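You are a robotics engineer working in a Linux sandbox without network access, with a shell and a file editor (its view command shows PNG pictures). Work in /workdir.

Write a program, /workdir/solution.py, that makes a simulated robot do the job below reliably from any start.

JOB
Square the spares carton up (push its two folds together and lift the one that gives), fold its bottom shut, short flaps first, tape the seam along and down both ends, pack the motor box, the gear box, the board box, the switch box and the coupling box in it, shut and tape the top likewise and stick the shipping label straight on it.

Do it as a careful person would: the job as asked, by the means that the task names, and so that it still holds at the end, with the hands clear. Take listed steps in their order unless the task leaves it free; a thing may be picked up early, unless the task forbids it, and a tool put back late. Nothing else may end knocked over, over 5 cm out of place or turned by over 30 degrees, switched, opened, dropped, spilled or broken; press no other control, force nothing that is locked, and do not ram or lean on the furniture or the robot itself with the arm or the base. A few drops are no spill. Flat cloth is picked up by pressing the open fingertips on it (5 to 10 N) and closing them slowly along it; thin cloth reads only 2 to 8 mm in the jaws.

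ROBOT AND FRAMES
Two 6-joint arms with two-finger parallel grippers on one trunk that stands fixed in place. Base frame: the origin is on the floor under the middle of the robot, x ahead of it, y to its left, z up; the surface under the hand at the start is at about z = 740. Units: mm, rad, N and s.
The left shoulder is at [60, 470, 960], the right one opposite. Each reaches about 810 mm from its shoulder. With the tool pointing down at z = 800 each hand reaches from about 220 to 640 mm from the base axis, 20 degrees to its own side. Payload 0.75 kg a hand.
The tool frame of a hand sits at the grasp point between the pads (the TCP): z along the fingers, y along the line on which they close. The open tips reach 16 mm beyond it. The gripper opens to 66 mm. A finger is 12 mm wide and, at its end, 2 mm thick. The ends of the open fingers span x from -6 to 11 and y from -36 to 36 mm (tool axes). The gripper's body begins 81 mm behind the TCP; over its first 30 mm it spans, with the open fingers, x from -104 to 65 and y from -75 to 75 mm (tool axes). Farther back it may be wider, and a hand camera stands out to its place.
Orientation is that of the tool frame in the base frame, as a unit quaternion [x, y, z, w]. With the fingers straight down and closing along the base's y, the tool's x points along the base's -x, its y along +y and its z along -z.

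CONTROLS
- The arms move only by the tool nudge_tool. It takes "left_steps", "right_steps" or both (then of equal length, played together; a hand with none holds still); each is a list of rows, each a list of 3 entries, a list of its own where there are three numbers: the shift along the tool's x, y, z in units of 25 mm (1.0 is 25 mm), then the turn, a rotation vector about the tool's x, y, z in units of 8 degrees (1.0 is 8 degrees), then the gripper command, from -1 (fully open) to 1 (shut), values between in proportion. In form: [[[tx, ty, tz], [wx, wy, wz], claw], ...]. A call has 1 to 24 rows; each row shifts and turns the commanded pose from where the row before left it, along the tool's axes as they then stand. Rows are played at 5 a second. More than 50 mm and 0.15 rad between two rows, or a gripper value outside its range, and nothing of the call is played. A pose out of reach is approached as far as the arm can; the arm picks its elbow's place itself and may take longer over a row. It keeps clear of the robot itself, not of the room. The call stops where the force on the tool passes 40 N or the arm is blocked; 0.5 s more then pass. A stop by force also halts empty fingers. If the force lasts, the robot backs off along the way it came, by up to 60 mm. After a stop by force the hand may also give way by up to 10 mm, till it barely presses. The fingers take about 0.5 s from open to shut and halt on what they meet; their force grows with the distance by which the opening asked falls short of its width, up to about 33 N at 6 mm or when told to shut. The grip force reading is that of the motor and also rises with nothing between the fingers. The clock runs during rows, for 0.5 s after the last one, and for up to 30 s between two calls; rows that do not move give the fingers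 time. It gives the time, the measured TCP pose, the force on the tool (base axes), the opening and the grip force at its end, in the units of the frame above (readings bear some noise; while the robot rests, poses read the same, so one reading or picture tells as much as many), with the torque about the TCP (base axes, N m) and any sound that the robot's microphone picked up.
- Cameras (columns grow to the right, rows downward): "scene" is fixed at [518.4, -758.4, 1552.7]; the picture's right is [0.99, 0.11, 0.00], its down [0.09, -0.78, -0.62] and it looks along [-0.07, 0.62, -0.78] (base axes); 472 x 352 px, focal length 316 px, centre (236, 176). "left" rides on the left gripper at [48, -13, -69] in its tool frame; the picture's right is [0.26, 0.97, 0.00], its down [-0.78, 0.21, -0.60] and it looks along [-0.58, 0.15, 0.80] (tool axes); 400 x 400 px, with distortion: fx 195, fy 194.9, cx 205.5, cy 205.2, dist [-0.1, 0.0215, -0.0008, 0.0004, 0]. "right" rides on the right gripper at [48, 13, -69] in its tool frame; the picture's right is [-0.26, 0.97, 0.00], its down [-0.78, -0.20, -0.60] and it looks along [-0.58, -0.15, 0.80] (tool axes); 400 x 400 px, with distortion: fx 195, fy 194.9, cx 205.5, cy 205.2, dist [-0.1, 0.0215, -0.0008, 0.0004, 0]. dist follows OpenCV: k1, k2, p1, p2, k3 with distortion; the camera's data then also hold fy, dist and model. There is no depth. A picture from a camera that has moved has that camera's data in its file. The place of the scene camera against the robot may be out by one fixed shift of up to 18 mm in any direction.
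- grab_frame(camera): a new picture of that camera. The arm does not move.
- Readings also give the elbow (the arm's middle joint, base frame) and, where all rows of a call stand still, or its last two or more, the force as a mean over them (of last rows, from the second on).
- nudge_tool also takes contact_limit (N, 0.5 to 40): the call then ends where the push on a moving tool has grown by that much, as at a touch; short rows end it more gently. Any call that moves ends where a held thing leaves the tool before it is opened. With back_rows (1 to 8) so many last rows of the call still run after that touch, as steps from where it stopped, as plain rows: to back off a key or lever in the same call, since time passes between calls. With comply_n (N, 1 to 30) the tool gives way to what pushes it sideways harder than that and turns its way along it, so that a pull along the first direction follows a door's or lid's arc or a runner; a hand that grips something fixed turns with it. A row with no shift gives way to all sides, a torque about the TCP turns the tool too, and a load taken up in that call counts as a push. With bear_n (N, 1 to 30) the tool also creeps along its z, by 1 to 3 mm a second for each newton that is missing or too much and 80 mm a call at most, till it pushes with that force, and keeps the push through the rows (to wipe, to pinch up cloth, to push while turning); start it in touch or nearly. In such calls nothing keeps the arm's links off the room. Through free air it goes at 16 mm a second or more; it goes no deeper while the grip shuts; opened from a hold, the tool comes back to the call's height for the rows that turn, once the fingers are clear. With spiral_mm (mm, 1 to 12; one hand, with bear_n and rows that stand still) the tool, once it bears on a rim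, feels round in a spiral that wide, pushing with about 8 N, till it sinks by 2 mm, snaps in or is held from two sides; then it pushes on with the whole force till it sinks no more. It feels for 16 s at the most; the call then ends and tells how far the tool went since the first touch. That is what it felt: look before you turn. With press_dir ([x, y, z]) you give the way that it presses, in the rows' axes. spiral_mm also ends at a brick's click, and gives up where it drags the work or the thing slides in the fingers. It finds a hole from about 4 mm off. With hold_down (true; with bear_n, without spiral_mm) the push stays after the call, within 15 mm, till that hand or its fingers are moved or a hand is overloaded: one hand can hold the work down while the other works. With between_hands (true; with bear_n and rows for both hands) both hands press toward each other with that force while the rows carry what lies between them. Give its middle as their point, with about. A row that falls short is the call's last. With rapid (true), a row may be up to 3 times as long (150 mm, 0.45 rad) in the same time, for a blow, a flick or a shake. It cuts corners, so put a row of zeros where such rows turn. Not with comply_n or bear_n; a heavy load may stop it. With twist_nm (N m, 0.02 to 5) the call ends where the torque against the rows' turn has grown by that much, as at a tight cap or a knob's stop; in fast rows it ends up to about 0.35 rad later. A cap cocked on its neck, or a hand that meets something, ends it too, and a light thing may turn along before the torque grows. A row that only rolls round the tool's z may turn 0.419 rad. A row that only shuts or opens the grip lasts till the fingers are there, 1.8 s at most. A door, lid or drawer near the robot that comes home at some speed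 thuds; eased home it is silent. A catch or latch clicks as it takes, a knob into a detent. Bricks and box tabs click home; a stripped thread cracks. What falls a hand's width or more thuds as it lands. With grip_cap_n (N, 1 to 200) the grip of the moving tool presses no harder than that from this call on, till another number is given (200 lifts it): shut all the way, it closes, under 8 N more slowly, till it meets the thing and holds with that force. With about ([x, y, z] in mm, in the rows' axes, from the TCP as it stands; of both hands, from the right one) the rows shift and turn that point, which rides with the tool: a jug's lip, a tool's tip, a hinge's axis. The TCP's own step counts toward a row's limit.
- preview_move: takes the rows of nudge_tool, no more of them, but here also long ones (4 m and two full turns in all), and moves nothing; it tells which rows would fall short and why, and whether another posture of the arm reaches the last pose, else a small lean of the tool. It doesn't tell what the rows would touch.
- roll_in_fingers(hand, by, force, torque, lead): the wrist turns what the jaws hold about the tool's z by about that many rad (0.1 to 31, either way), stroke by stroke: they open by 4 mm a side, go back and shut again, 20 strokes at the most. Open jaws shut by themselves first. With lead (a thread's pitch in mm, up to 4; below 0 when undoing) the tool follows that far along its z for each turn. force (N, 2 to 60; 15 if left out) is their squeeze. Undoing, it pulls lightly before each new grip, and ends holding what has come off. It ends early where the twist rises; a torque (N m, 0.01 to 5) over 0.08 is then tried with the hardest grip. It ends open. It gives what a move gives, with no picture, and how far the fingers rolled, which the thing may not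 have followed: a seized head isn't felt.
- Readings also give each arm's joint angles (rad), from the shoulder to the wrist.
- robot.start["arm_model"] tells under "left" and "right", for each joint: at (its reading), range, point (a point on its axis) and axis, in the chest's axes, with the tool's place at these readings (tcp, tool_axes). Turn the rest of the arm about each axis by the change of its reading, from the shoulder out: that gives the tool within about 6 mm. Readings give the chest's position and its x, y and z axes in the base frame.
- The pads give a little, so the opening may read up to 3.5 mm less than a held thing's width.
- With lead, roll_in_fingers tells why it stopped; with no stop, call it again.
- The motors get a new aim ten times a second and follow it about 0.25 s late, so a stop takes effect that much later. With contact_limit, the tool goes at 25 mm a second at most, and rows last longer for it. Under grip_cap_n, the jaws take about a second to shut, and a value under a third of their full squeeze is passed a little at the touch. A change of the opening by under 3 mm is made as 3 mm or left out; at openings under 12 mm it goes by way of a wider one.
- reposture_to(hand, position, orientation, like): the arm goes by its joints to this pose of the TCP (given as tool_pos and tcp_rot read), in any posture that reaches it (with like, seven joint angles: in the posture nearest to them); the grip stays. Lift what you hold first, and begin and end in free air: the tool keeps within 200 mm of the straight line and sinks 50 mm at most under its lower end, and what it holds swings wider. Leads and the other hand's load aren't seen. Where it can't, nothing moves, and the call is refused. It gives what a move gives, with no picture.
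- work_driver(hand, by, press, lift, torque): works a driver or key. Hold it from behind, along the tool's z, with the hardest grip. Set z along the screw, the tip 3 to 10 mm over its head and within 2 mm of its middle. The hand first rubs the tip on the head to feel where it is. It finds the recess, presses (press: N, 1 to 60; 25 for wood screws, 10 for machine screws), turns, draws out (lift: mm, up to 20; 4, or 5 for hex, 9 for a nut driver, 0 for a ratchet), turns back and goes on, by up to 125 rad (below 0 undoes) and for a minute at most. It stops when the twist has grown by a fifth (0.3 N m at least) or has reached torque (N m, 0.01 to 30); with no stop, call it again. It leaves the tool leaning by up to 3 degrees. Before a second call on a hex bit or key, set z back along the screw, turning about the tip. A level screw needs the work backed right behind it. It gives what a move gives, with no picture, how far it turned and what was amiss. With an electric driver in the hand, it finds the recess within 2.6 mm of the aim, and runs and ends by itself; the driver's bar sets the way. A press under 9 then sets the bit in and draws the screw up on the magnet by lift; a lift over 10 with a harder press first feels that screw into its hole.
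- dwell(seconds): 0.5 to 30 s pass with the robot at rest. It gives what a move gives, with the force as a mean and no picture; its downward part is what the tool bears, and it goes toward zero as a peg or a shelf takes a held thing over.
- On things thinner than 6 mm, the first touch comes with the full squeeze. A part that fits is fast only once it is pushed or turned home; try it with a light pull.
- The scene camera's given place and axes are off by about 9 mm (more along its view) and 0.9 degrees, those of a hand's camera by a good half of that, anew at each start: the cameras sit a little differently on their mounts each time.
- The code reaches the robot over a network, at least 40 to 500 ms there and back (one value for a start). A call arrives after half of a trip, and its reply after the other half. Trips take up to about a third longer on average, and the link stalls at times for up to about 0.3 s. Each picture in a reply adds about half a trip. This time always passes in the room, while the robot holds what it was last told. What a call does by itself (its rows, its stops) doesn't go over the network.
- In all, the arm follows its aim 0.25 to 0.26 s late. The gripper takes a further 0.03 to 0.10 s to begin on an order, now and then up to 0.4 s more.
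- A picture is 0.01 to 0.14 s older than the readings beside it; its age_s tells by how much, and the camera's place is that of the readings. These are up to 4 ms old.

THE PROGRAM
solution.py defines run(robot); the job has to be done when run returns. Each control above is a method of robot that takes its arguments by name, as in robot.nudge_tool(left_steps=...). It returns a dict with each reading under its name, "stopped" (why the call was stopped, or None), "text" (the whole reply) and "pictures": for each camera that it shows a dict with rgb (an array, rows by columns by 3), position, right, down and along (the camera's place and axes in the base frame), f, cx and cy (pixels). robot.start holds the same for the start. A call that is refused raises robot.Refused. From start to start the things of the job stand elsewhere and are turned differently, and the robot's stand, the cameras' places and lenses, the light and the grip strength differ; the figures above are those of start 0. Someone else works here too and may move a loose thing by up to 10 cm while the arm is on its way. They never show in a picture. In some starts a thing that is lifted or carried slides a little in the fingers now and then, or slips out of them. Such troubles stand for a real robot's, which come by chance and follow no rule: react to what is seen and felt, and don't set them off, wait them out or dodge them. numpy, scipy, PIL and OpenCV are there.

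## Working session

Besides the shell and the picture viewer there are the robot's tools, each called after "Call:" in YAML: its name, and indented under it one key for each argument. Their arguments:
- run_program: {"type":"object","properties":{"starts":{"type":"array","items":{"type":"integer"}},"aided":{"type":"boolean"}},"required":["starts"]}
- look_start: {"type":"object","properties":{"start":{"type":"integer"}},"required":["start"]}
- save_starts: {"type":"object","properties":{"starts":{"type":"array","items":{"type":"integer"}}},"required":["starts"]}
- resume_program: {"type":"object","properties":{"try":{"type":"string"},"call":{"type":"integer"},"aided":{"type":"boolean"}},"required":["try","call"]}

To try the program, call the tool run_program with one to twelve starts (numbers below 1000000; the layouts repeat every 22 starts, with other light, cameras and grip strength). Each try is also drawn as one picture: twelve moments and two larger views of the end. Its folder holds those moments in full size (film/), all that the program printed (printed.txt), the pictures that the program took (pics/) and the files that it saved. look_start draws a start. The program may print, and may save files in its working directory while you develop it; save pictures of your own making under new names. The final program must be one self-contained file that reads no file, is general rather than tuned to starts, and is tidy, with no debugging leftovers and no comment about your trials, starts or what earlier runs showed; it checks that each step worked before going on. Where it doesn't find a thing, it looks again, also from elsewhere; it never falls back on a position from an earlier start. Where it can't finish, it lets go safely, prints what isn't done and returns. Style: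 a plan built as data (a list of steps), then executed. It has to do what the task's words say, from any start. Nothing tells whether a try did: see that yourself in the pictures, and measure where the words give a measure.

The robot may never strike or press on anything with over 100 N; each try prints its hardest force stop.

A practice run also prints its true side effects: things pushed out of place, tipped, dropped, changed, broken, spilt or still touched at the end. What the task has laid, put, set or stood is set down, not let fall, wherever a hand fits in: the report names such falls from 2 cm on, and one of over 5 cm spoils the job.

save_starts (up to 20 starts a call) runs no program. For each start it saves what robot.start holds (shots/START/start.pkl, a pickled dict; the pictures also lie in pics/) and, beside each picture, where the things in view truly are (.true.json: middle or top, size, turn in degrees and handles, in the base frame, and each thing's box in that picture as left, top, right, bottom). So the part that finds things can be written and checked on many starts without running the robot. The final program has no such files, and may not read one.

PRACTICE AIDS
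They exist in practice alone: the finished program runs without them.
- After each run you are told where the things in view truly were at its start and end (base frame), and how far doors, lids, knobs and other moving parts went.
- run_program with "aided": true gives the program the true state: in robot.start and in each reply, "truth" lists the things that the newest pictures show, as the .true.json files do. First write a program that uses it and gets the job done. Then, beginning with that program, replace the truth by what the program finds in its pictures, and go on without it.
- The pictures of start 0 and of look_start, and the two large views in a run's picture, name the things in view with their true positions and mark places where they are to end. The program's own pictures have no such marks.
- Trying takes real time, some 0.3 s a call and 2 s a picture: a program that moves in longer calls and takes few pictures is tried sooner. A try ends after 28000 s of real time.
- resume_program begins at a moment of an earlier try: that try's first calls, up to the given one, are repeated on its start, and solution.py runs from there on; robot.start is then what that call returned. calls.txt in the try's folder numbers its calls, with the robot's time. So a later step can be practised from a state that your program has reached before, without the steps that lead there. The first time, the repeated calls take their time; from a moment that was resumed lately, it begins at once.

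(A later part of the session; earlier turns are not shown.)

Call:
run_program:
  starts: [0,2,4,5,10,12,15,16]
  aided: true

```text
start 0: the program ran to its end; ended at 344 s after 170 calls; force stops 3, the hardest at 47 N; side effects: none; picture: runs/064_start0/film.png
truly, at the start (base frame, mm): spares carton middle [420.0, -255.0, 742.0], turned -71.0 degrees; motor box middle [376.0, -40.0, 763.0], turned -94.0 degrees; spares carton inside top [378.0, -269.0, 828.0], turned -71.0 degrees; gear box middle [441.0, 102.0, 756.0], turned 21.0 degrees; board box middle [501.0, -26.0, 751.0], turned -78.0 degrees; switch box middle [379.0, 196.0, 753.0], turned 48.0 degrees; coupling box middle [593.0, -156.0, 755.0], turned 106.0 degrees; shipping label middle [557.0, 163.0, 815.0], turned -75.0 degrees; spares carton left bottom flap middle [323.0, -251.0, 749.0], turned to 0.0 degrees (shut 90.0, open 0.0); spares carton left wall middle [408.0, -221.0, 749.0], turned to 2.0 degrees (shut 90.0, open 0.0); spares carton front bottom flap middle [331.0, -286.0, 742.0], turned to 0.0 degrees (shut 90.0, open 0.0); spares carton left top flap middle [493.0, -192.0, 749.0], turned to 0.0 degrees (shut 90.0, open 0.0); spares carton front top flap middle [508.0, -223.0, 742.0], turned to 0.0 degrees (shut 90.0, open 0.0); spares carton back bottom flap middle [388.0, -446.0, 752.0], turned to 0.0 degrees (shut 90.0, open 0.0); spares carton back wall middle [476.0, -415.0, 752.0], turned to 178.0 degrees (shut 90.0, open 0.0); label feeder middle [582.0, 169.0, 777.0], turned -75.0 degrees
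truly, at the end (base frame, mm): motor box middle [373.0, -799.0, 763.0], turned 135.0 degrees; spares carton inside top [378.0, -269.0, 828.0], turned -71.0 degrees; gear box middle [480.0, -903.0, 756.0], turned -46.0 degrees; board box middle [380.0, -914.0, 751.0], turned -145.0 degrees; switch box middle [636.0, -780.0, 753.0], turned -28.0 degrees; coupling box middle [491.0, -778.0, 755.0], turned -36.0 degrees; shipping label middle [557.0, 163.0, 815.0], turned -75.0 degrees; spares carton back bottom flap middle [389.0, -446.0, 752.0], turned to 0.0 degrees (shut 90.0, open 0.0); red tape gun middle [524.0, -646.0, 769.0], turned 10.0 degrees; spares carton back wall middle [477.0, -414.0, 752.0], turned to 178.0 degrees (shut 90.0, open 0.0); spares carton back top flap middle [566.0, -383.0, 752.0], turned to 0.0 degrees (shut 90.0, open 0.0)
truly, parts that move: spares carton left bottom flap turns from 90 (shut) to 0 (open) degrees: 0 at the start, 0 to 0 on the way, 0 at the end; spares carton left wall turns from 90 (shut) to 0 (open) degrees: 2 at the start, 2 to 2 on the way, 2 at the end; spares carton front bottom flap turns from 90 (shut) to 0 (open) degrees: 0 at the start, 0 to 0.1 on the way, 0.1 at the end; spares carton left top flap turns from 90 (shut) to 0 (open) degrees: 0 at the start, 0 to 0 on the way, 0 at the end; spares carton front top flap turns from 90 (shut) to 0 (open) degrees: 0 at the start, 0 to 0.1 on the way, 0.1 at the end; spares carton back bottom flap turns from 90 (shut) to 0 (open) degrees: 0 at the start, 0 to 0 on the way, 0 at the end; spares carton back wall turns from 90 (shut) to 0 (open) degrees: 178 at the start, 178 to 178 on the way, 178 at the end; spares carton back top flap turns from 90 (shut) to 0 (open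) degrees: 0 at the start, 0 to 0 on the way, 0 at the end
trouble in "clear the boxes off the work place": the fingers did not get round the gear box
trouble in "square the carton and stand it up": stopped in row 2 (right hand): the force on the tool passed its limit at 41 N (the readings are from a
trouble in "square the carton and stand it up": stopped in row 2 (right hand): the force on the tool passed its limit at 47 N (the readings are from a
trouble in "square the carton and stand it up": stopped in row 2 (right hand): the force on the tool passed its limit at 43 N (the readings are from a
not done: square the carton and stand it up; fold the bottom shut

start 2: the program ran to its end; ended at 442 s after 268 calls; force stops 2, the hardest at 46 N; side effects: none; picture: runs/064_start2/film.png
truly, at the start (base frame, mm): spares carton middle [418.0, -255.0, 742.0], turned -84.0 degrees; motor box middle [485.0, -36.0, 763.0], turned -76.0 degrees; spares carton inside top [374.0, -259.0, 828.0], turned -84.0 degrees; gear box middle [635.0, -163.0, 756.0], turned -6.0 degrees; board box middle [395.0, 72.0, 751.0], turned 154.0 degrees; switch box middle [413.0, 210.0, 753.0], turned -140.0 degrees; coupling box middle [579.0, -52.0, 755.0], turned -180.0 degrees; shipping label middle [656.0, 139.0, 815.0], turned -99.0 degrees; spares carton back wall middle [435.0, -424.0, 752.0], turned to 178.0 degrees (shut 90.0, open 0.0); spares carton back bottom flap middle [342.0, -433.0, 752.0], turned to 0.0 degrees (shut 90.0, open 0.0); spares carton right wall middle [438.0, -459.0, 745.0], turned to 2.0 degrees (shut 90.0, open 0.0); spares carton back top flap middle [528.0, -415.0, 752.0], turned to 0.0 degrees (shut 90.0, open 0.0);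 spares carton right bottom flap middle [349.0, -468.0, 745.0], turned to -0.0 degrees (shut 90.0, open 0.0); spares carton right top flap middle [528.0, -450.0, 745.0], turned to -0.0 degrees (shut 90.0, open 0.0); spares carton front bottom flap middle [325.0, -264.0, 742.0], turned to 0.0 degrees (shut 90.0, open 0.0); spares carton left wall middle [415.0, -220.0, 749.0], turned to 2.0 degrees (shut 90.0, open 0.0)
truly, at the end (base frame, mm): spares carton middle [384.0, -302.0, 876.0], turned -50.0 degrees; motor box middle [379.0, -792.0, 763.0], turned -45.0 degrees; gear box middle [495.0, -795.0, 756.0], turned 53.0 degrees; board box middle [482.0, -888.0, 751.0], turned 135.0 degrees; switch box middle [598.0, -767.0, 753.0], turned 151.0 degrees; coupling box middle [379.0, -912.0, 755.0], turned -143.0 degrees; shipping label middle [656.0, 139.0, 815.0], turned -99.0 degrees
truly, parts that move: spares carton back wall turns from 90 (shut) to 0 (open) degrees: 178 at the start, 88.6 to 178 on the way, 92.9 at the end; spares carton back bottom flap turns from 90 (shut) to 0 (open) degrees: 0 at the start, -1.7 to 2.4 on the way, -0.8 at the end; spares carton right wall turns from 90 (shut) to 0 (open) degrees: 2 at the start, 2 to 91.4 on the way, 87.1 at the end; spares carton back top flap turns from 90 (shut) to 0 (open) degrees: 0 at the start, -3.6 to 0.1 on the way, -3.6 at the end; spares carton right bottom flap turns from 90 (shut) to 0 (open) degrees: -0 at the start, -0.9 to 107.5 on the way, 63.8 at the end; spares carton right top flap turns from 90 (shut) to 0 (open) degrees: -0 at the start, -0 to 0.2 on the way, 0.2 at the end; spares carton front bottom flap turns from 90 (shut) to 0 (open) degrees: 0 at the start, -0.1 to 1.5 on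 the way, 1.2 at the end; spares carton left wall turns from 90 (shut) to 0 (open) degrees: 2 at the start, 2 to 90.8 on the way, 87.8 at the end
trouble in "clear the boxes off the work place": the fingers did not get round the board box
trouble in "clear the boxes off the work place": the board box has been moved
trouble in "square the carton and stand it up": stopped in row 15 (left hand): the force on the tool passed its limit at 40 N (the readings are from a
trouble in "fold the bottom shut": stopped in row 22 (right hand): the force on the tool passed its limit at 46 N (the readings are from after the sto
not done: fold the bottom shut

start 4: the program ran to its end; ended at 139 s after 95 calls; force stops 0; side effects: none; picture: runs/064_start4/film.png
truly, at the start (base frame, mm): motor box middle [366.0, 66.0, 763.0], turned -66.0 degrees; spares carton inside top [379.0, -215.0, 828.0], turned -82.0 degrees; gear box middle [658.0, -119.0, 756.0], turned -44.0 degrees; board box middle [392.0, 218.0, 751.0], turned -75.0 degrees; switch box middle [505.0, 132.0, 753.0], turned 95.0 degrees; coupling box middle [521.0, -26.0, 755.0], turned -32.0 degrees; shipping label middle [674.0, 164.0, 815.0], turned -112.0 degrees; spares carton back bottom flap middle [353.0, -390.0, 752.0], turned to 0.0 degrees (shut 90.0, open 0.0); spares carton front bottom flap middle [330.0, -222.0, 742.0], turned to 0.0 degrees (shut 90.0, open 0.0); spares carton left bottom flap middle [329.0, -186.0, 749.0], turned to 0.0 degrees (shut 90.0, open 0.0); spares carton back wall middle [446.0, -378.0, 752.0], turned to 178.0 degrees (shut 90.0, open 0.0); spares carton left wall middle [418.0, -174.0, 749.0], turned to 2.0 degrees (shut 90.0, open 0.0);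 spares carton back top flap middle [539.0, -365.0, 752.0], turned to 0.0 degrees (shut 90.0, open 0.0); spares carton front top flap middle [516.0, -197.0, 742.0], turned to 0.0 degrees (shut 90.0, open 0.0); spares carton left top flap middle [508.0, -162.0, 749.0], turned to 0.0 degrees (shut 90.0, open 0.0)
truly, at the end (base frame, mm): motor box middle [366.0, 66.0, 763.0], turned -66.0 degrees; spares carton inside top [379.0, -215.0, 828.0], turned -82.0 degrees; gear box middle [658.0, -119.0, 756.0], turned -44.0 degrees; board box middle [392.0, 218.0, 751.0], turned -75.0 degrees; switch box middle [505.0, 132.0, 753.0], turned 95.0 degrees; coupling box middle [521.0, -26.0, 755.0], turned -32.0 degrees; shipping label middle [674.0, 164.0, 815.0], turned -112.0 degrees; spares carton back bottom flap middle [353.0, -390.0, 752.0], turned to 0.0 degrees (shut 90.0, open 0.0); spares carton back wall middle [446.0, -378.0, 752.0], turned to 178.0 degrees (shut 90.0, open 0.0); spares carton back top flap middle [539.0, -365.0, 752.0], turned to 0.0 degrees (shut 90.0, open 0.0); red tape gun middle [524.0, -596.0, 769.0], turned 10.0 degrees; spares carton front bottom flap middle [330.0, -222.0, 742.0], turned to 0.0 degrees (shut 90.0, open 0.0); spares carton left bottom flap middle [329.0, -186.0, 749.0], turned to 0.0 degrees (shut 90.0, open 0.0)
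truly, parts that move: spares carton back bottom flap turns from 90 (shut) to 0 (open) degrees: 0 at the start, 0 to 0 on the way, 0 at the end; spares carton front bottom flap turns from 90 (shut) to 0 (open) degrees: 0 at the start, 0 to 0 on the way, 0 at the end; spares carton left bottom flap turns from 90 (shut) to 0 (open) degrees: 0 at the start, 0 to 0 on the way, 0 at the end; spares carton back wall turns from 90 (shut) to 0 (open) degrees: 178 at the start, 178 to 178 on the way, 178 at the end; spares carton left wall turns from 90 (shut) to 0 (open) degrees: 2 at the start, 2 to 2 on the way, 2 at the end; spares carton back top flap turns from 90 (shut) to 0 (open) degrees: 0 at the start, 0 to 0 on the way, 0 at the end; spares carton front top flap turns from 90 (shut) to 0 (open) degrees: 0 at the start, 0 to 0 on the way, 0 at the end; spares carton left top flap turns from 90 (shut) to 0 (open) degrees: 0 at the start, 0 to 0 on the way, 0 at the end
trouble in "find the things on the table": not found: coupling box
trouble in "find the things on the table": not found: coupling box
trouble in "find the things on the table": not found: coupling box
not done: find the things on the table; clear the boxes off the work place; choose a site for the carton; square the carton and stand it up; fold the bottom shu

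start 5: the program ran to its end; ended at 313 s after 179 calls; force stops 3, the hardest at 40 N; side effects: none; picture: runs/064_start5/film.png
truly, at the start (base frame, mm): spares carton middle [447.0, -242.0, 742.0], turned -106.0 degrees; motor box middle [378.0, 45.0, 763.0], turned 163.0 degrees; spares carton inside top [404.0, -229.0, 828.0], turned -106.0 degrees; gear box middle [393.0, 169.0, 756.0], turned 165.0 degrees; board box middle [503.0, 129.0, 751.0], turned -76.0 degrees; switch box middle [461.0, -63.0, 753.0], turned 88.0 degrees; coupling box middle [549.0, -55.0, 755.0], turned -88.0 degrees; shipping label middle [633.0, 84.0, 815.0], turned -108.0 degrees; spares carton back bottom flap middle [310.0, -379.0, 752.0], turned to 0.0 degrees (shut 90.0, open 0.0); spares carton front bottom flap middle [357.0, -216.0, 742.0], turned to 0.0 degrees (shut 90.0, open 0.0); spares carton back wall middle [400.0, -405.0, 752.0], turned to 178.0 degrees (shut 90.0, open 0.0); spares carton left bottom flap middle [370.0, -183.0, 749.0], turned to 0.0 degrees (shut 90.0, open 0.0); spares carton left wall middle [457.0, -208.0, 749.0], turned to 2.0 degrees (shut 90.0, open 0.0); spares carton back top flap middle [490.0, -431.0, 752.0], turned to 0.0 degrees (shut 90.0, open 0.0); spares carton front top flap middle [537.0, -268.0, 742.0], turned to 0.0 degrees (shut 90.0, open 0.0); spares carton left top flap middle [543.0, -233.0, 749.0], turned to 0.0 degrees (shut 90.0, open 0.0)
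truly, at the end (base frame, mm): spares carton middle [448.0, -240.0, 742.0], turned -106.0 degrees; motor box middle [418.0, -785.0, 763.0], turned 138.0 degrees; spares carton inside top [406.0, -228.0, 828.0], turned -106.0 degrees; gear box middle [403.0, -890.0, 756.0], turned 129.0 degrees; board box middle [542.0, -777.0, 751.0], turned 148.0 degrees; switch box middle [321.0, -792.0, 753.0], turned -51.0 degrees; coupling box middle [313.0, -898.0, 755.0], turned -60.0 degrees; shipping label middle [633.0, 84.0, 815.0], turned -108.0 degrees; spares carton back wall middle [401.0, -403.0, 752.0], turned to 178.0 degrees (shut 90.0, open 0.0); spares carton back bottom flap middle [311.0, -377.0, 752.0], turned to 0.0 degrees (shut 90.0, open 0.0); spares carton back top flap middle [491.0, -430.0, 752.0], turned to 0.0 degrees (shut 90.0, open 0.0); red tape gun middle [474.0, -646.0, 769.0], turned 10.0 degrees; spares carton front bottom flap middle [358.0, -214.0, 742.0], turned to 0.1 degrees (shut 90.0, open 0.0); spares carton left wall middle [458.0, -207.0, 749.0], turned to 2.0 degrees (shut 90.0, open 0.0); spares carton front top flap middle [539.0, -267.0, 742.0], turned to 0.1 degrees (shut 90.0, open 0.0); spares carton left bottom flap middle [372.0, -181.0, 749.0], turned to 0.0 degrees (shut 90.0, open 0.0)
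truly, parts that move: spares carton back bottom flap turns from 90 (shut) to 0 (open) degrees: 0 at the start, 0 to 0 on the way, 0 at the end; spares carton front bottom flap turns from 90 (shut) to 0 (open) degrees: 0 at the start, 0 to 0.1 on the way, 0.1 at the end; spares carton back wall turns from 90 (shut) to 0 (open) degrees: 178 at the start, 178 to 178 on the way, 178 at the end; spares carton left bottom flap turns from 90 (shut) to 0 (open) degrees: 0 at the start, 0 to 0 on the way, 0 at the end; spares carton left wall turns from 90 (shut) to 0 (open) degrees: 2 at the start, 2 to 2 on the way, 2 at the end; spares carton back top flap turns from 90 (shut) to 0 (open) degrees: 0 at the start, 0 to 0 on the way, 0 at the end; spares carton front top flap turns from 90 (shut) to 0 (open) degrees: 0 at the start, 0 to 0.1 on the way, 0.1 at the end; spares carton left top flap turns from 90 (shut) to 0 (open) degrees: 0 at the start, 0 to 0 on the way, 0 at the end
trouble in "square the carton and stand it up": stopped in row 3 (right hand): the force on the tool passed its limit at 40 N (the readings are from a
trouble in "square the carton and stand it up": stopped in row 4 (right hand): the force on the tool passed its limit at 40 N (the readings are from a
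trouble in "square the carton and stand it up": stopped in row 3 (right hand): the force on the tool passed its limit at 40 N (the readings are from a
not done: square the carton and stand it up; fold the bottom shut

start 10: the program ran to its end; ended at 7 s after 5 calls; force stops 0; side effects: none; picture: runs/064_start10/film.png
truly, at the start (base frame, mm): motor box middle [339.0, -98.0, 763.0], turned -179.0 degrees; spares carton inside top [396.0, -348.0, 828.0], turned -88.0 degrees; gear box middle [313.0, 3.0, 756.0], turned -173.0 degrees; board box middle [432.0, 84.0, 751.0], turned -177.0 degrees; switch box middle [493.0, -148.0, 753.0], turned 160.0 degrees; coupling box middle [488.0, -22.0, 755.0], turned 150.0 degrees; shipping label middle [652.0, -105.0, 815.0], turned -96.0 degrees; spares carton back wall middle [447.0, -516.0, 752.0], turned to 178.0 degrees (shut 90.0, open 0.0); spares carton back bottom flap middle [353.0, -519.0, 752.0], turned to 0.0 degrees (shut 90.0, open 0.0); spares carton left wall middle [439.0, -311.0, 749.0], turned to 2.0 degrees (shut 90.0, open 0.0); spares carton front bottom flap middle [347.0, -350.0, 742.0], turned to 0.0 degrees (shut 90.0, open 0.0); spares carton left bottom flap middle [350.0, -314.0, 749.0], turned to 0.0 degrees (shut 90.0, open 0.0); spares carton back top flap middle [541.0, -513.0, 752.0], turned to 0.0 degrees (shut 90.0, open 0.0); spares carton front top flap middle [535.0, -343.0, 742.0], turned to 0.0 degrees (shut 90.0, open 0.0); spares carton left top flap middle [529.0, -308.0, 749.0], turned to 0.0 degrees (shut 90.0, open 0.0); leaflet middle [767.0, -541.0, 873.0], turned -91.0 degrees
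truly, at the end (base frame, mm): motor box middle [339.0, -98.0, 763.0], turned -179.0 degrees; spares carton inside top [396.0, -348.0, 828.0], turned -88.0 degrees; gear box middle [313.0, 3.0, 756.0], turned -173.0 degrees; board box middle [432.0, 84.0, 751.0], turned -177.0 degrees; switch box middle [493.0, -148.0, 753.0], turned 160.0 degrees; coupling box middle [488.0, -22.0, 755.0], turned 150.0 degrees; shipping label middle [652.0, -105.0, 815.0], turned -96.0 degrees; spares carton back bottom flap middle [353.0, -519.0, 752.0], turned to 0.0 degrees (shut 90.0, open 0.0); spares carton back wall middle [447.0, -516.0, 752.0], turned to 178.0 degrees (shut 90.0, open 0.0); spares carton front bottom flap middle [347.0, -350.0, 742.0], turned to 0.0 degrees (shut 90.0, open 0.0); spares carton left bottom flap middle [350.0, -314.0, 749.0], turned to 0.0 degrees (shut 90.0, open 0.0); spares carton left wall middle [439.0, -311.0, 749.0], turned to 2.0 degrees (shut 90.0, open 0.0); spares carton back top flap middle [541.0, -513.0, 752.0], turned to 0.0 degrees (shut 90.0, open 0.0); spares carton front top flap middle [535.0, -343.0, 742.0], turned to 0.0 degrees (shut 90.0, open 0.0); spares carton left top flap middle [529.0, -308.0, 749.0], turned to 0.0 degrees (shut 90.0, open 0.0)
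truly, parts that move: spares carton back wall turns from 90 (shut) to 0 (open) degrees: 178 at the start, 178 to 178 on the way, 178 at the end; spares carton back bottom flap turns from 90 (shut) to 0 (open) degrees: 0 at the start, 0 to 0 on the way, 0 at the end; spares carton left wall turns from 90 (shut) to 0 (open) degrees: 2 at the start, 2 to 2 on the way, 2 at the end; spares carton front bottom flap turns from 90 (shut) to 0 (open) degrees: 0 at the start, 0 to 0 on the way, 0 at the end; spares carton left bottom flap turns from 90 (shut) to 0 (open) degrees: 0 at the start, 0 to 0 on the way, 0 at the end; spares carton back top flap turns from 90 (shut) to 0 (open) degrees: 0 at the start, 0 to 0 on the way, 0 at the end; spares carton front top flap turns from 90 (shut) to 0 (open) degrees: 0 at the start, 0 to 0 on the way, 0 at the end; spares carton left top flap turns from 90 (shut) to 0 (open) degrees: 0 at the start, 0 to 0 on the way, 0 at the end
y", line 2119, in perform
    ok=_perform0(bench,step);log(f'   cpu {_time.process_time()-t:.0f} site',bench.site)
  File "solution.py", line 2043, in perform
    step.action(bench, *step.arguments)
    ~~~~~~~~~~~^^^^^^^^^^^^^^^^^^^^^^^^
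  File "solution.py", line 1373, in calibrate
    for q in varied_postures(bench, hand, bench.carton.centre, 5):
             ~~~~~~~~~~~~~~~^^^^^^^^^^^^^^^^^^^^^^^^^^^^^^^^^^^^^
  File "solution.py", line 1357, in varied_postures
    chosen.append(max(choices, key=merit))
                  ~~~^^^^^^^^^^^^^^^^^^^^
ValueError: max() iterable argument is empty

start 12: the program ran to its end; ended at 8 s after 5 calls; force stops 0; side effects: none; picture: runs/064_start12/film.png
truly, at the start (base frame, mm): spares carton middle [479.0, -377.0, 742.0], turned -70.0 degrees; motor box middle [422.0, 10.0, 763.0], turned 102.0 degrees; spares carton inside top [437.0, -392.0, 828.0], turned -70.0 degrees; gear box middle [318.0, -182.0, 756.0], turned 165.0 degrees; board box middle [559.0, -172.0, 751.0], turned -40.0 degrees; switch box middle [353.0, 148.0, 753.0], turned -114.0 degrees; coupling box middle [430.0, -146.0, 755.0], turned -5.0 degrees; shipping label middle [542.0, -45.0, 815.0], turned -78.0 degrees; label feeder middle [567.0, -40.0, 777.0], turned -78.0 degrees; spares carton left bottom flap middle [382.0, -375.0, 749.0], turned to 0.0 degrees (shut 90.0, open 0.0); spares carton front bottom flap middle [391.0, -409.0, 742.0], turned to 0.0 degrees (shut 90.0, open 0.0); spares carton left wall middle [467.0, -344.0, 749.0], turned to 2.0 degrees (shut 90.0, open 0.0); spares carton back bottom flap middle [450.0, -568.0, 752.0], turned to 0.0 degrees (shut 90.0, open 0.0); spares carton left top flap middle [551.0, -312.0, 749.0], turned to 0.0 degrees (shut 90.0, open 0.0); spares carton back wall middle [538.0, -536.0, 752.0], turned to 178.0 degrees (shut 90.0, open 0.0); spares carton front top flap middle [567.0, -344.0,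 742.0], turned to 0.0 degrees (shut 90.0, open 0.0)
truly, at the end (base frame, mm): spares carton middle [479.0, -377.0, 742.0], turned -70.0 degrees; motor box middle [422.0, 10.0, 763.0], turned 102.0 degrees; spares carton inside top [437.0, -392.0, 828.0], turned -70.0 degrees; gear box middle [318.0, -182.0, 756.0], turned 165.0 degrees; board box middle [559.0, -172.0, 751.0], turned -40.0 degrees; switch box middle [353.0, 148.0, 753.0], turned -114.0 degrees; coupling box middle [430.0, -146.0, 755.0], turned -5.0 degrees; shipping label middle [542.0, -45.0, 815.0], turned -78.0 degrees; spares carton left bottom flap middle [382.0, -375.0, 749.0], turned to 0.0 degrees (shut 90.0, open 0.0); spares carton front bottom flap middle [391.0, -409.0, 742.0], turned to 0.0 degrees (shut 90.0, open 0.0); spares carton left wall middle [467.0, -344.0, 749.0], turned to 2.0 degrees (shut 90.0, open 0.0); spares carton back bottom flap middle [450.0, -568.0, 752.0], turned to 0.0 degrees (shut 90.0, open 0.0); spares carton back wall middle [538.0, -536.0, 752.0], turned to 178.0 degrees (shut 90.0, open 0.0); spares carton left top flap middle [551.0, -312.0, 749.0], turned to 0.0 degrees (shut 90.0, open 0.0); spares carton front top flap middle [567.0, -344.0, 742.0], turned to 0.0 degrees (shut 90.0, open 0.0); spares carton back top flap middle [626.0, -503.0, 752.0], turned to 0.0 degrees (shut 90.0, open 0.0)
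truly, parts that move: spares carton left bottom flap turns from 90 (shut) to 0 (open) degrees: 0 at the start, 0 to 0 on the way, 0 at the end; spares carton front bottom flap turns from 90 (shut) to 0 (open) degrees: 0 at the start, 0 to 0 on the way, 0 at the end; spares carton left wall turns from 90 (shut) to 0 (open) degrees: 2 at the start, 2 to 2 on the way, 2 at the end; spares carton back bottom flap turns from 90 (shut) to 0 (open) degrees: 0 at the start, 0 to 0 on the way, 0 at the end; spares carton left top flap turns from 90 (shut) to 0 (open) degrees: 0 at the start, 0 to 0 on the way, 0 at the end; spares carton back wall turns from 90 (shut) to 0 (open) degrees: 178 at the start, 178 to 178 on the way, 178 at the end; spares carton front top flap turns from 90 (shut) to 0 (open) degrees: 0 at the start, 0 to 0 on the way, 0 at the end; spares carton back top flap turns from 90 (shut) to 0 (open) degrees: 0 at the start, 0 to 0 on the way, 0 at the end
y", line 2119, in perform
    ok=_perform0(bench,step);log(f'   cpu {_time.process_time()-t:.0f} site',bench.site)
  File "solution.py", line 2043, in perform
    step.action(bench, *step.arguments)
    ~~~~~~~~~~~^^^^^^^^^^^^^^^^^^^^^^^^
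  File "solution.py", line 1373, in calibrate
    for q in varied_postures(bench, hand, bench.carton.centre, 5):
             ~~~~~~~~~~~~~~~^^^^^^^^^^^^^^^^^^^^^^^^^^^^^^^^^^^^^
  File "solution.py", line 1357, in varied_postures
    chosen.append(max(choices, key=merit))
                  ~~~^^^^^^^^^^^^^^^^^^^^
ValueError: max() iterable argument is empty

start 15: the program ran to its end; ended at 382 s after 193 calls; force stops 3, the hardest at 41 N; side effects: none; picture: runs/064_start15/film.png
truly, at the start (base frame, mm): spares carton middle [361.0, -123.0, 742.0], turned -69.0 degrees; motor box middle [486.0, 218.0, 763.0], turned -83.0 degrees; spares carton inside top [320.0, -139.0, 828.0], turned -69.0 degrees; gear box middle [387.0, 188.0, 756.0], turned -2.0 degrees; board box middle [570.0, -48.0, 751.0], turned -55.0 degrees; switch box middle [480.0, 101.0, 753.0], turned 37.0 degrees; coupling box middle [348.0, 74.0, 755.0], turned -76.0 degrees; shipping label middle [608.0, 135.0, 815.0], turned -68.0 degrees; spares carton left bottom flap middle [265.0, -122.0, 749.0], turned to 0.0 degrees (shut 90.0, open 0.0); spares carton left wall middle [349.0, -90.0, 749.0], turned to 2.0 degrees (shut 90.0, open 0.0); spares carton front bottom flap middle [274.0, -157.0, 742.0], turned to 0.0 degrees (shut 90.0, open 0.0); spares carton left top flap middle [433.0, -58.0, 749.0], turned to 0.0 degrees (shut 90.0, open 0.0); spares carton front top flap middle [449.0, -90.0, 742.0], turned to 0.0 degrees (shut 90.0, open 0.0); spares carton back wall middle [422.0, -282.0, 752.0], turned to 178.0 degrees (shut 90.0, open 0.0); spares carton back bottom flap middle [334.0, -315.0, 752.0], turned to 0.0 degrees (shut 90.0, open 0.0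); spares carton back top flap middle [510.0, -248.0, 752.0], turned to 0.0 degrees (shut 90.0, open 0.0)
truly, at the end (base frame, mm): spares carton middle [362.0, -123.0, 742.0], turned -69.0 degrees; motor box middle [507.0, -778.0, 763.0], turned 146.0 degrees; spares carton inside top [320.0, -139.0, 828.0], turned -69.0 degrees; gear box middle [431.0, -841.0, 756.0], turned 135.0 degrees; board box middle [325.0, -855.0, 751.0], turned -56.0 degrees; switch box middle [425.0, -740.0, 753.0], turned 51.0 degrees; coupling box middle [321.0, -747.0, 755.0], turned -48.0 degrees; shipping label middle [608.0, 135.0, 815.0], turned -68.0 degrees; spares carton back bottom flap middle [335.0, -315.0, 752.0], turned to 0.0 degrees (shut 90.0, open 0.0); red tape gun middle [474.0, -596.0, 769.0], turned 10.0 degrees; spares carton back wall middle [423.0, -281.0, 752.0], turned to 178.0 degrees (shut 90.0, open 0.0); spares carton back top flap middle [510.0, -248.0, 752.0], turned to 0.0 degrees (shut 90.0, open 0.0)
truly, parts that move: spares carton left bottom flap turns from 90 (shut) to 0 (open) degrees: 0 at the start, 0 to 0 on the way, 0 at the end; spares carton left wall turns from 90 (shut) to 0 (open) degrees: 2 at the start, 2 to 2 on the way, 2 at the end; spares carton front bottom flap turns from 90 (shut) to 0 (open) degrees: 0 at the start, 0 to 0.1 on the way, 0.1 at the end; spares carton left top flap turns from 90 (shut) to 0 (open) degrees: 0 at the start, 0 to 0 on the way, 0 at the end; spares carton front top flap turns from 90 (shut) to 0 (open) degrees: 0 at the start, 0 to 0.1 on the way, 0.1 at the end; spares carton back wall turns from 90 (shut) to 0 (open) degrees: 178 at the start, 178 to 178 on the way, 178 at the end; spares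 carton back bottom flap turns from 90 (shut) to 0 (open) degrees: 0 at the start, 0 to 0 on the way, 0 at the end; spares carton back top flap turns from 90 (shut) to 0 (open) degrees: 0 at the start, 0 to 0 on the way, 0 at the end
trouble in "square the carton and stand it up": stopped in row 3 (right hand): the force on the tool passed its limit at 40 N (the readings are from a
trouble in "square the carton and stand it up": stopped in row 3 (right hand): the force on the tool passed its limit at 41 N (the readings are from a
trouble in "square the carton and stand it up": stopped in row 3 (right hand): the force on the tool passed its limit at 40 N (the readings are from a
not done: square the carton and stand it up; fold the bottom shut

start 16: the program ran to its end; ended at 147 s after 95 calls; force stops 0; side effects: none; picture: runs/064_start16/film.png
truly, at the start (base frame, mm): motor box middle [425.0, 81.0, 763.0], turned 68.0 degrees; spares carton inside top [458.0, -168.0, 828.0], turned -89.0 degrees; gear box middle [441.0, 279.0, 756.0], turned -73.0 degrees; board box middle [565.0, 140.0, 751.0], turned -166.0 degrees; switch box middle [673.0, -172.0, 753.0], turned 74.0 degrees; coupling box middle [540.0, 42.0, 755.0], turned -25.0 degrees; shipping label middle [696.0, 148.0, 815.0], turned -91.0 degrees; spares carton front bottom flap middle [409.0, -169.0, 742.0], turned to 0.0 degrees (shut 90.0, open 0.0); spares carton left bottom flap middle [413.0, -134.0, 749.0], turned to 0.0 degrees (shut 90.0, open 0.0); spares carton back bottom flap middle [412.0, -339.0, 752.0], turned to 0.0 degrees (shut 90.0, open 0.0); spares carton left wall middle [502.0, -133.0, 749.0], turned to 2.0 degrees (shut 90.0, open 0.0);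 spares carton back wall middle [506.0, -338.0, 752.0], turned to 178.0 degrees (shut 90.0, open 0.0); spares carton left top flap middle [592.0, -131.0, 749.0], turned to 0.0 degrees (shut 90.0, open 0.0); spares carton front top flap middle [597.0, -166.0, 742.0], turned to 0.0 degrees (shut 90.0, open 0.0); spares carton back top flap middle [599.0, -336.0, 752.0], turned to 0.0 degrees (shut 90.0, open 0.0)
truly, at the end (base frame, mm): spares carton middle [503.0, -168.0, 742.0], turned -89.0 degrees; motor box middle [425.0, 81.0, 763.0], turned 68.0 degrees; spares carton inside top [458.0, -168.0, 828.0], turned -89.0 degrees; gear box middle [441.0, 279.0, 756.0], turned -73.0 degrees; board box middle [565.0, 140.0, 751.0], turned -166.0 degrees; switch box middle [673.0, -172.0, 753.0], turned 74.0 degrees; coupling box middle [540.0, 42.0, 755.0], turned -25.0 degrees; shipping label middle [696.0, 148.0, 815.0], turned -91.0 degrees; spares carton back bottom flap middle [412.0, -339.0, 752.0], turned to 0.0 degrees (shut 90.0, open 0.0); spares carton back wall middle [506.0, -338.0, 752.0], turned to 178.0 degrees (shut 90.0, open 0.0); red tape gun middle [574.0, -546.0, 769.0], turned 10.0 degrees; spares carton back top flap middle [599.0, -336.0, 752.0], turned to 0.0 degrees (shut 90.0, open 0.0)
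truly, parts that move: spares carton front bottom flap turns from 90 (shut) to 0 (open) degrees: 0 at the start, 0 to 0 on the way, 0 at the end; spares carton left bottom flap turns from 90 (shut) to 0 (open) degrees: 0 at the start, 0 to 0 on the way, 0 at the end; spares carton back bottom flap turns from 90 (shut) to 0 (open) degrees: 0 at the start, 0 to 0 on the way, 0 at the end; spares carton left wall turns from 90 (shut) to 0 (open) degrees: 2 at the start, 2 to 2 on the way, 2 at the end; spares carton back wall turns from 90 (shut) to 0 (open) degrees: 178 at the start, 178 to 178 on the way, 178 at the end; spares carton left top flap turns from 90 (shut) to 0 (open) degrees: 0 at the start, 0 to 0 on the way, 0 at the end; spares carton front top flap turns from 90 (shut) to 0 (open) degrees: 0 at the start, 0 to 0 on the way, 0 at the end; spares carton back top flap turns from 90 (shut) to 0 (open) degrees: 0 at the start, 0 to 0 on the way, 0 at the end
trouble in "find the things on the table": not found: coupling box
trouble in "find the things on the table": not found: coupling box
trouble in "find the things on the table": not found: coupling box
not done: find the things on the table; clear the boxes off the work place; choose a site for the carton; square the carton and stand it up; fold the bottom shu
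```

```bash
cd /workdir; dev/p 064_start2 230 | grep -v -E 'take_box|set_box|settle' | sed -n '1,200p' | grep -v peek | cut -c1-230
```

```text
/workdir/runs/064_start2
START 2
== calibrate the arms and cameras () call 0 t0
   cpu 2 site None
== find the things on the table () call 33 t52
   cpu 1 site None
== clear the boxes off the work place () call 44 t68
   cpu 0 site None
== clear the boxes off the work place () call 58 t92
   cpu 0 site None
== clear the boxes off the work place () call 74 t124
   cpu 0 site None
== clear the boxes off the work place () call 91 t161
PRINT trouble in "clear the boxes off the work place": the fingers did not get round the board box
#113 t200 back_off:2015 | r lag [-0.9  0.8  0.7] r1 g65.9 F[0. 0. 0.]
PRINT trouble in "clear the boxes off the work place": the board box has been moved
   cpu 1 site None
== clear the boxes off the work place () call 132 t236
   cpu 1 site None
== choose a site for the carton () call 163 t287
   cpu 5 site [ 455.5 -188.6  119.8]
== square the carton and stand it up () call 163 t287
  #164 see [ 419.5 -258.3   95.2    2. ] -> [ 419.4 -258.3   95.2   -4.6] front [ 419.4 -258.3  742. ] | truth backW 178; rightW 2
  #167 see [ 419.4 -258.3   95.2    2. ] -> [ 419.7 -258.2   95.2   -0.4] front [ 419.7 -258.2  742. ] | truth backW 178; leftW 2; rightW 2
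#168 t301 square_carton:1739 erect_carton:1781 | l lag [-2.9 -0.2 -4.2] r1 g0.0 F[ 0. -0.  0.] | r lag [-4.6  0.8 -3.6] r1 g0.0 F[-0.  0. -0.]
    snap 169: backW 178; leftW 2
    snap 171: backW 178; leftW 2
    snap 173: backW 178; leftW 2
#174 STOP ['square_carton:1742', 'erect_carton:1781'] stopped in row 15 (left hand): the force on the tool passed its limit at 40 N (the readings are from after the stop); the commanded pose is now the measured one
PRINT trouble in "square the carton and stand it up": stopped in row 15 (left hand): the force on the tool passed its limit at 40 N (the readings are from after the stop); the commanded pose is now the measured one
#175 t310 back_off:2015 | l lag [ 1.2 -1.1 13.3] r1 g30.0 F[0. 0. 0.]
#178 t317 back_off:2015 | r lag [4.7 2.2 7.4] r1 g30.0 F[0. 0. 0.]
  #181 see [ 419.7 -258.2   95.2    2. ] -> [ 417.7 -250.2   95.1   -4.8] front [ 417.7 -250.2  742. ] | truth backW 178; leftW 2; rightW 2
  #184 see [ 417.7 -250.2   95.1    2. ] -> [ 417.9 -249.9   95.    -6.2] front [ 417.9 -249.9  742. ] | truth backW 178; leftW 2; rightW 2
#185 t329 square_carton:1739 erect_carton:1781 | l lag [-5.  -1.4 -5.9] r1 g0.0 F[ 0. -0.  0.] | r lag [-3.9  1.5 -3.5] r1 g0.0 F[-0.  0. -0.]
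    snap 186: backW 178; leftW 2
    snap 188: backW 178; leftW 2
    snap 190: backW 178; leftW 2
#191 t335 square_carton:1742 erect_carton:1781 | l lag [1.7 0.2 1.8] r1 g0.0 F[  1.3 -14.9  -3. ] | r lag [-0.6  0.4  1.6] r0 g0.0 F[-1.3 14.9 -0. ]
    snap 192: backW 178; leftW 2
#193 t338 square_carton:1743 erect_carton:1781 | l lag [ 1.9 -0.8  1.5] r1 g0.0 F[  1.3 -14.9  -3. ] | r lag [-0.8 -0.5  3.6] r1 g0.0 F[-1.3 14.9 -0. ]
    snap 194: backW 166; leftW 14
#195 t343 square_carton:1746 erect_carton:1781 | l lag [-1.1  0.3  2.2] r0 g0.0 F[ 0.1 -1.3 -1.3] | r lag [ 3.8 -2.   5.1] r1 g0.0 F[-0.1  1.3  0. ]
    snap 196:  [419, -245, 743] y-84.0 t0; backW 108; rightW 72
#197 t346 square_carton:1746 erect_carton:1781 | l lag [3.6 3.2 2.4] r0 g0.0 F[ 0.1 -1.3 -1.3] | r lag [4.  1.3 5.3] r1 g0.0 F[-0.1  1.3 -0. ]
    snap 198:  [422, -243, 743] y-85.0 t0; backW 89; rightW 91
#199 t347 square_carton:1749 erect_carton:1781 | l lag [4.4 2.5 2.6] r0 g0.0 F[0. 0. 0.]
    snap 200:  [422, -243, 742] y-85.0 t0; backW 89; rightW 91
#201 t349 square_carton:1750 erect_carton:1781 | l lag [2.7 2.7 1.5] r1 g0.0 F[0. 0. 0.]
    snap 202:  [422, -243, 742] y-85.0 t0; backW 89; rightW 91
  #203 see [ 417.9 -249.9   95.    90. ] -> [ 423.2 -246.6   94.2   91.6] front [ 423.2 -246.6  742. ] | truth  [422, -243, 742] y-85.0 t0; backW 89; rightW 91
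#206 t357 pinch_flap:1757 stand_carton:1767 | l lag [-1.5  0.7 -5.3] r1 g65.9 F[0. 0. 0.]
    snap 207:  [422, -242, 742] y-85.0 t0; backW 89; rightW 91
#208 t359 grip:1132 pinch_flap:1758 | l lag [-0.6 -0.2 -4.8] r1 g2.7 F[0. 0. 0.]
    snap 209:  [423, -242, 742] y-86.0 t0; backB 2; backW 89; rightW 91
#210 t360 stand_carton:1768 erect_carton:1782 | r lag [ 2.8 -0.3  5.4] r1 g0.0 F[0. 0. 0.]
    snap 211:  [423, -242, 742] y-86.0 t0; backB 2; backW 89; rightW 91
#212 t361 stand_carton:1769 erect_carton:1782 | r lag [ 2.7 -0.5  6.3] r1 g0.0 F[0. 0. 0.]
    snap 213:  [423, -242, 742] y-86.0 t0; backW 89; rightW 91
#215 t368 stand_carton:1771 erect_carton:1782 | l lag [  0.3   2.4 -11.7] r2 g2.4 F[0. 0. 0.]
    snap 216:  [356, -134, 878] y-62.0 t81; backB -2; backW 122; rightW 58
#217 t369 stand_carton:1771 erect_carton:1782 | l lag [ 2.1  3.1 -5.8] r1 g2.4 F[0. 0. 0.]
    snap 218:  [359, -129, 876] y-60.0 t88; backW 123; frontT 2; rightW 57
#219 t371 stand_carton:1772 erect_carton:1782 | l lag [2.8 2.6 2.1] r0 g2.5 F[-0. -0. -2.]
    snap 220:  [358, -127, 876] y-60.0 t90; backW 124; frontT 2; rightW 56
#221 t373 stand_carton:1776 erect_carton:1782 | l lag [-0.5  0.  -3.2] r0 g65.9 F[0. 0. 0.]
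    snap 222:  [348, -132, 876] y-56.0 t90; frontT 2; rightW 53
  #223 see [ 444.4 -143.1  119.8   58. ] -> [ 436.5 -138.6  123.1   52.5] front [ 350.1 -133.1  877.5] | truth  [348, -132, 876] y-56.0 t90; frontT 2; rightW 53
   cpu 2 site [ 455.5 -188.6  119.8]
== fold the bottom shut () call 223 t373
  #224 see [ 436.5 -138.6  123.1   52.5] -> [ 436.6 -138.6  123.2   52.7] front [ 350.2 -133.5  877.5] | truth  [348, -132, 876] y-56.0 t90; frontT 2; rightW 53
  #227 see [ 436.6 -138.6  123.2   52.7] -> [ 436.4 -139.1  123.1   52.6] front [ 350.  -133.7  877.5] | truth  [348, -132, 876] y-56.0 t90; backW 127; frontT 2; leftW 53; rightW 53
#228 t379 pinch_flap:1757 shut_flaps:1862 | l lag [ 0.7  1.2 -4.5] r1 g65.9 F[0. 0. 0.]
    snap 229:  [348, -132, 876] y-56.0 t90; backW 127; frontT 2; leftW 53; rightW 53
#230 t381 grip:1132 pinch_flap:1758 | l lag [ 0.4  0.  -3.7] r1 g2.5 F[0. 0. 0.]
    snap 231:  [349, -125, 877] y-57.0 t90; backW 128; leftB -3; leftW 52; rightW 52
#232 t382 shut_flaps:1863 | l lag [ 0.6  0.2 -4.3] r1 g2.5 F[-0. -0. -6.]
    snap 233:  [348, -125, 876] y-57.0 t90; backW 128; leftB -4; leftW 52; rightW 52
#234 t384 pinch_flap:1757 shut_flaps:1864 | r lag [-0.6 -0.2 -4.5] r1 g65.5 F[0. 0. 0.]
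    snap 235:  [348, -125, 876] y-57.0 t90; backW 128; leftB -4; leftW 52; rightW 52
#236 t385 grip:1132 pinch_flap:1758 | r lag [-0.5  0.8 -5.9] r1 g2.5 F[0. 0. 0.]
    snap 237:  [347, -127, 876] y-57.0 t90; backW 128; frontT 2; leftB -4; leftW 52; rightW 52
#238 t388 shut_flaps:1865 | r lag [-1.3  1.2 -6. ] r1 g2.5 F[0. 0. 0.]
    snap 239:  [372, -233, 878] y-57.0 t90; backT -2; backW 91; leftB -9; leftW 89; rightW 89
#240 t394 shut_flaps:1866 | r lag [ 5.1 -3.  -3. ] r0 g35.4 F[-0.8  1.3 -5.8]
    snap 241:  [367, -231, 876] y-57.0 t90; backW 92; frontT 3; leftB -9; leftW 88; rightB 61; rightW 88
#242 t398 shut_flaps:1866 | r lag [ -1.7   2.2 -13.8] r2 g0.0 F[ 0.1 -0.2 -7.9]
    snap 243:  [366, -232, 876] y-57.0 t90; backW 92; frontT 4; leftB -9; leftW 88; rightB 106; rightW 88
#244 t400 shut_flaps:1868 | l lag [-1.7 -0.4 -4. ] r1 g43.7 F[0. 0. 0.]
    snap 245:  [366, -235, 877] y-54.0 t90; backW 92; frontT 2; leftW 88; rightB 108; rightW 88
  #246 see [ 449.9 -191.9  123.1   90. ] -> [ 439.3 -187.   126.5   91.1] front [ 369.4 -238.7  877.5] | truth  [366, -235, 877] y-54.0 t90; backW 92; frontT 2; leftW 88; rightB 108; rightW 88
#247 t403 shut_flaps:1872 | l lag [-2.   2.2 -4.6] r1 g43.7 F[-0.  0. -0.]
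    snap 248:  [366, -235, 877] y-54.0 t90; backW 92; frontT 2; leftW 88; rightB 108; rightW 88
    snap 250:  [366, -235, 877] y-54.0 t90; backW 92; frontT 2; leftW 88; rightB 108; rightW 88
#251 t408 shut_flaps:1874 | l lag [-3.9  4.  -7. ] r2 g43.5 F[-0.1  0.2 -9.5]
    snap 252:  [385, -269, 876] y-56.0 t90; backW 92; frontT 2; leftB 2; leftW 88; rightB 104; rightW 88
#253 t412 shut_flaps:1875 | l lag [ -1.3   2.3 -22.3] r2 g30.2 F[-0.1  0.1 -4.8]
    snap 254:  [387, -274, 876] y-55.0 t90; backW 92; frontT 2; leftB 2; leftW 88; rightB 104; rightW 88
#255 t417 shut_flaps:1876 | l lag [ -8.6   7.6 -32.3] r5 g0.0 F[-0.  -0.  -9.8]
    snap 256:  [392, -284, 876] y-53.0 t90; backW 89; leftW 91; rightB 103; rightW 91
#257 t419 shut_flaps:1878 | r lag [ 2.5 -3.   0. ] r1 g0.0 F[0. 0. 0.]
    snap 258:  [393, -290, 876] y-51.0 t90; backW 92; leftW 88; rightB 84; rightW 88
  #259 see [ 439.3 -187.   126.5   90. ] -> [ 463.3 -242.   127.8   92.6] front [ 394.6 -295.3  877.5] | truth  [393, -290, 876] y-51.0 t90; backW 92; leftW 88; rightB 84; rightW 88
#261 t424 shut_flaps:1883 | r lag [-1.  -0.9 -2.2] r0 g0.0 F[-0. -0.  0.]
    snap 262:  [393, -290, 876] y-51.0 t90; backW 92; rightB 84; rightW 88
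#263 STOP ['shut_flaps:1884'] stopped in row 22 (right hand): the force on the tool passed its limit at 46 N (the readings are from after the stop); the commanded pose is now the measured one
PRINT trouble in "fold the bottom shut": stopped in row 22 (right hand): the force on the tool passed its limit at 46 N (the readings are from after the stop); the commanded pose is now the measured one
#264 t432 back_off:2015 | l lag [-2.5 -2.6  1.2] r1 g30.0 F[0. 0. 0.]
#266 t438 back_off:2015 | r lag [ 1.3 -0.9  6.9] r2 g30.0 F[0. 0. 0.]
   cpu 1 site [ 455.5 -188.6  119.8]
PRINT not done: fold the bottom shut
```

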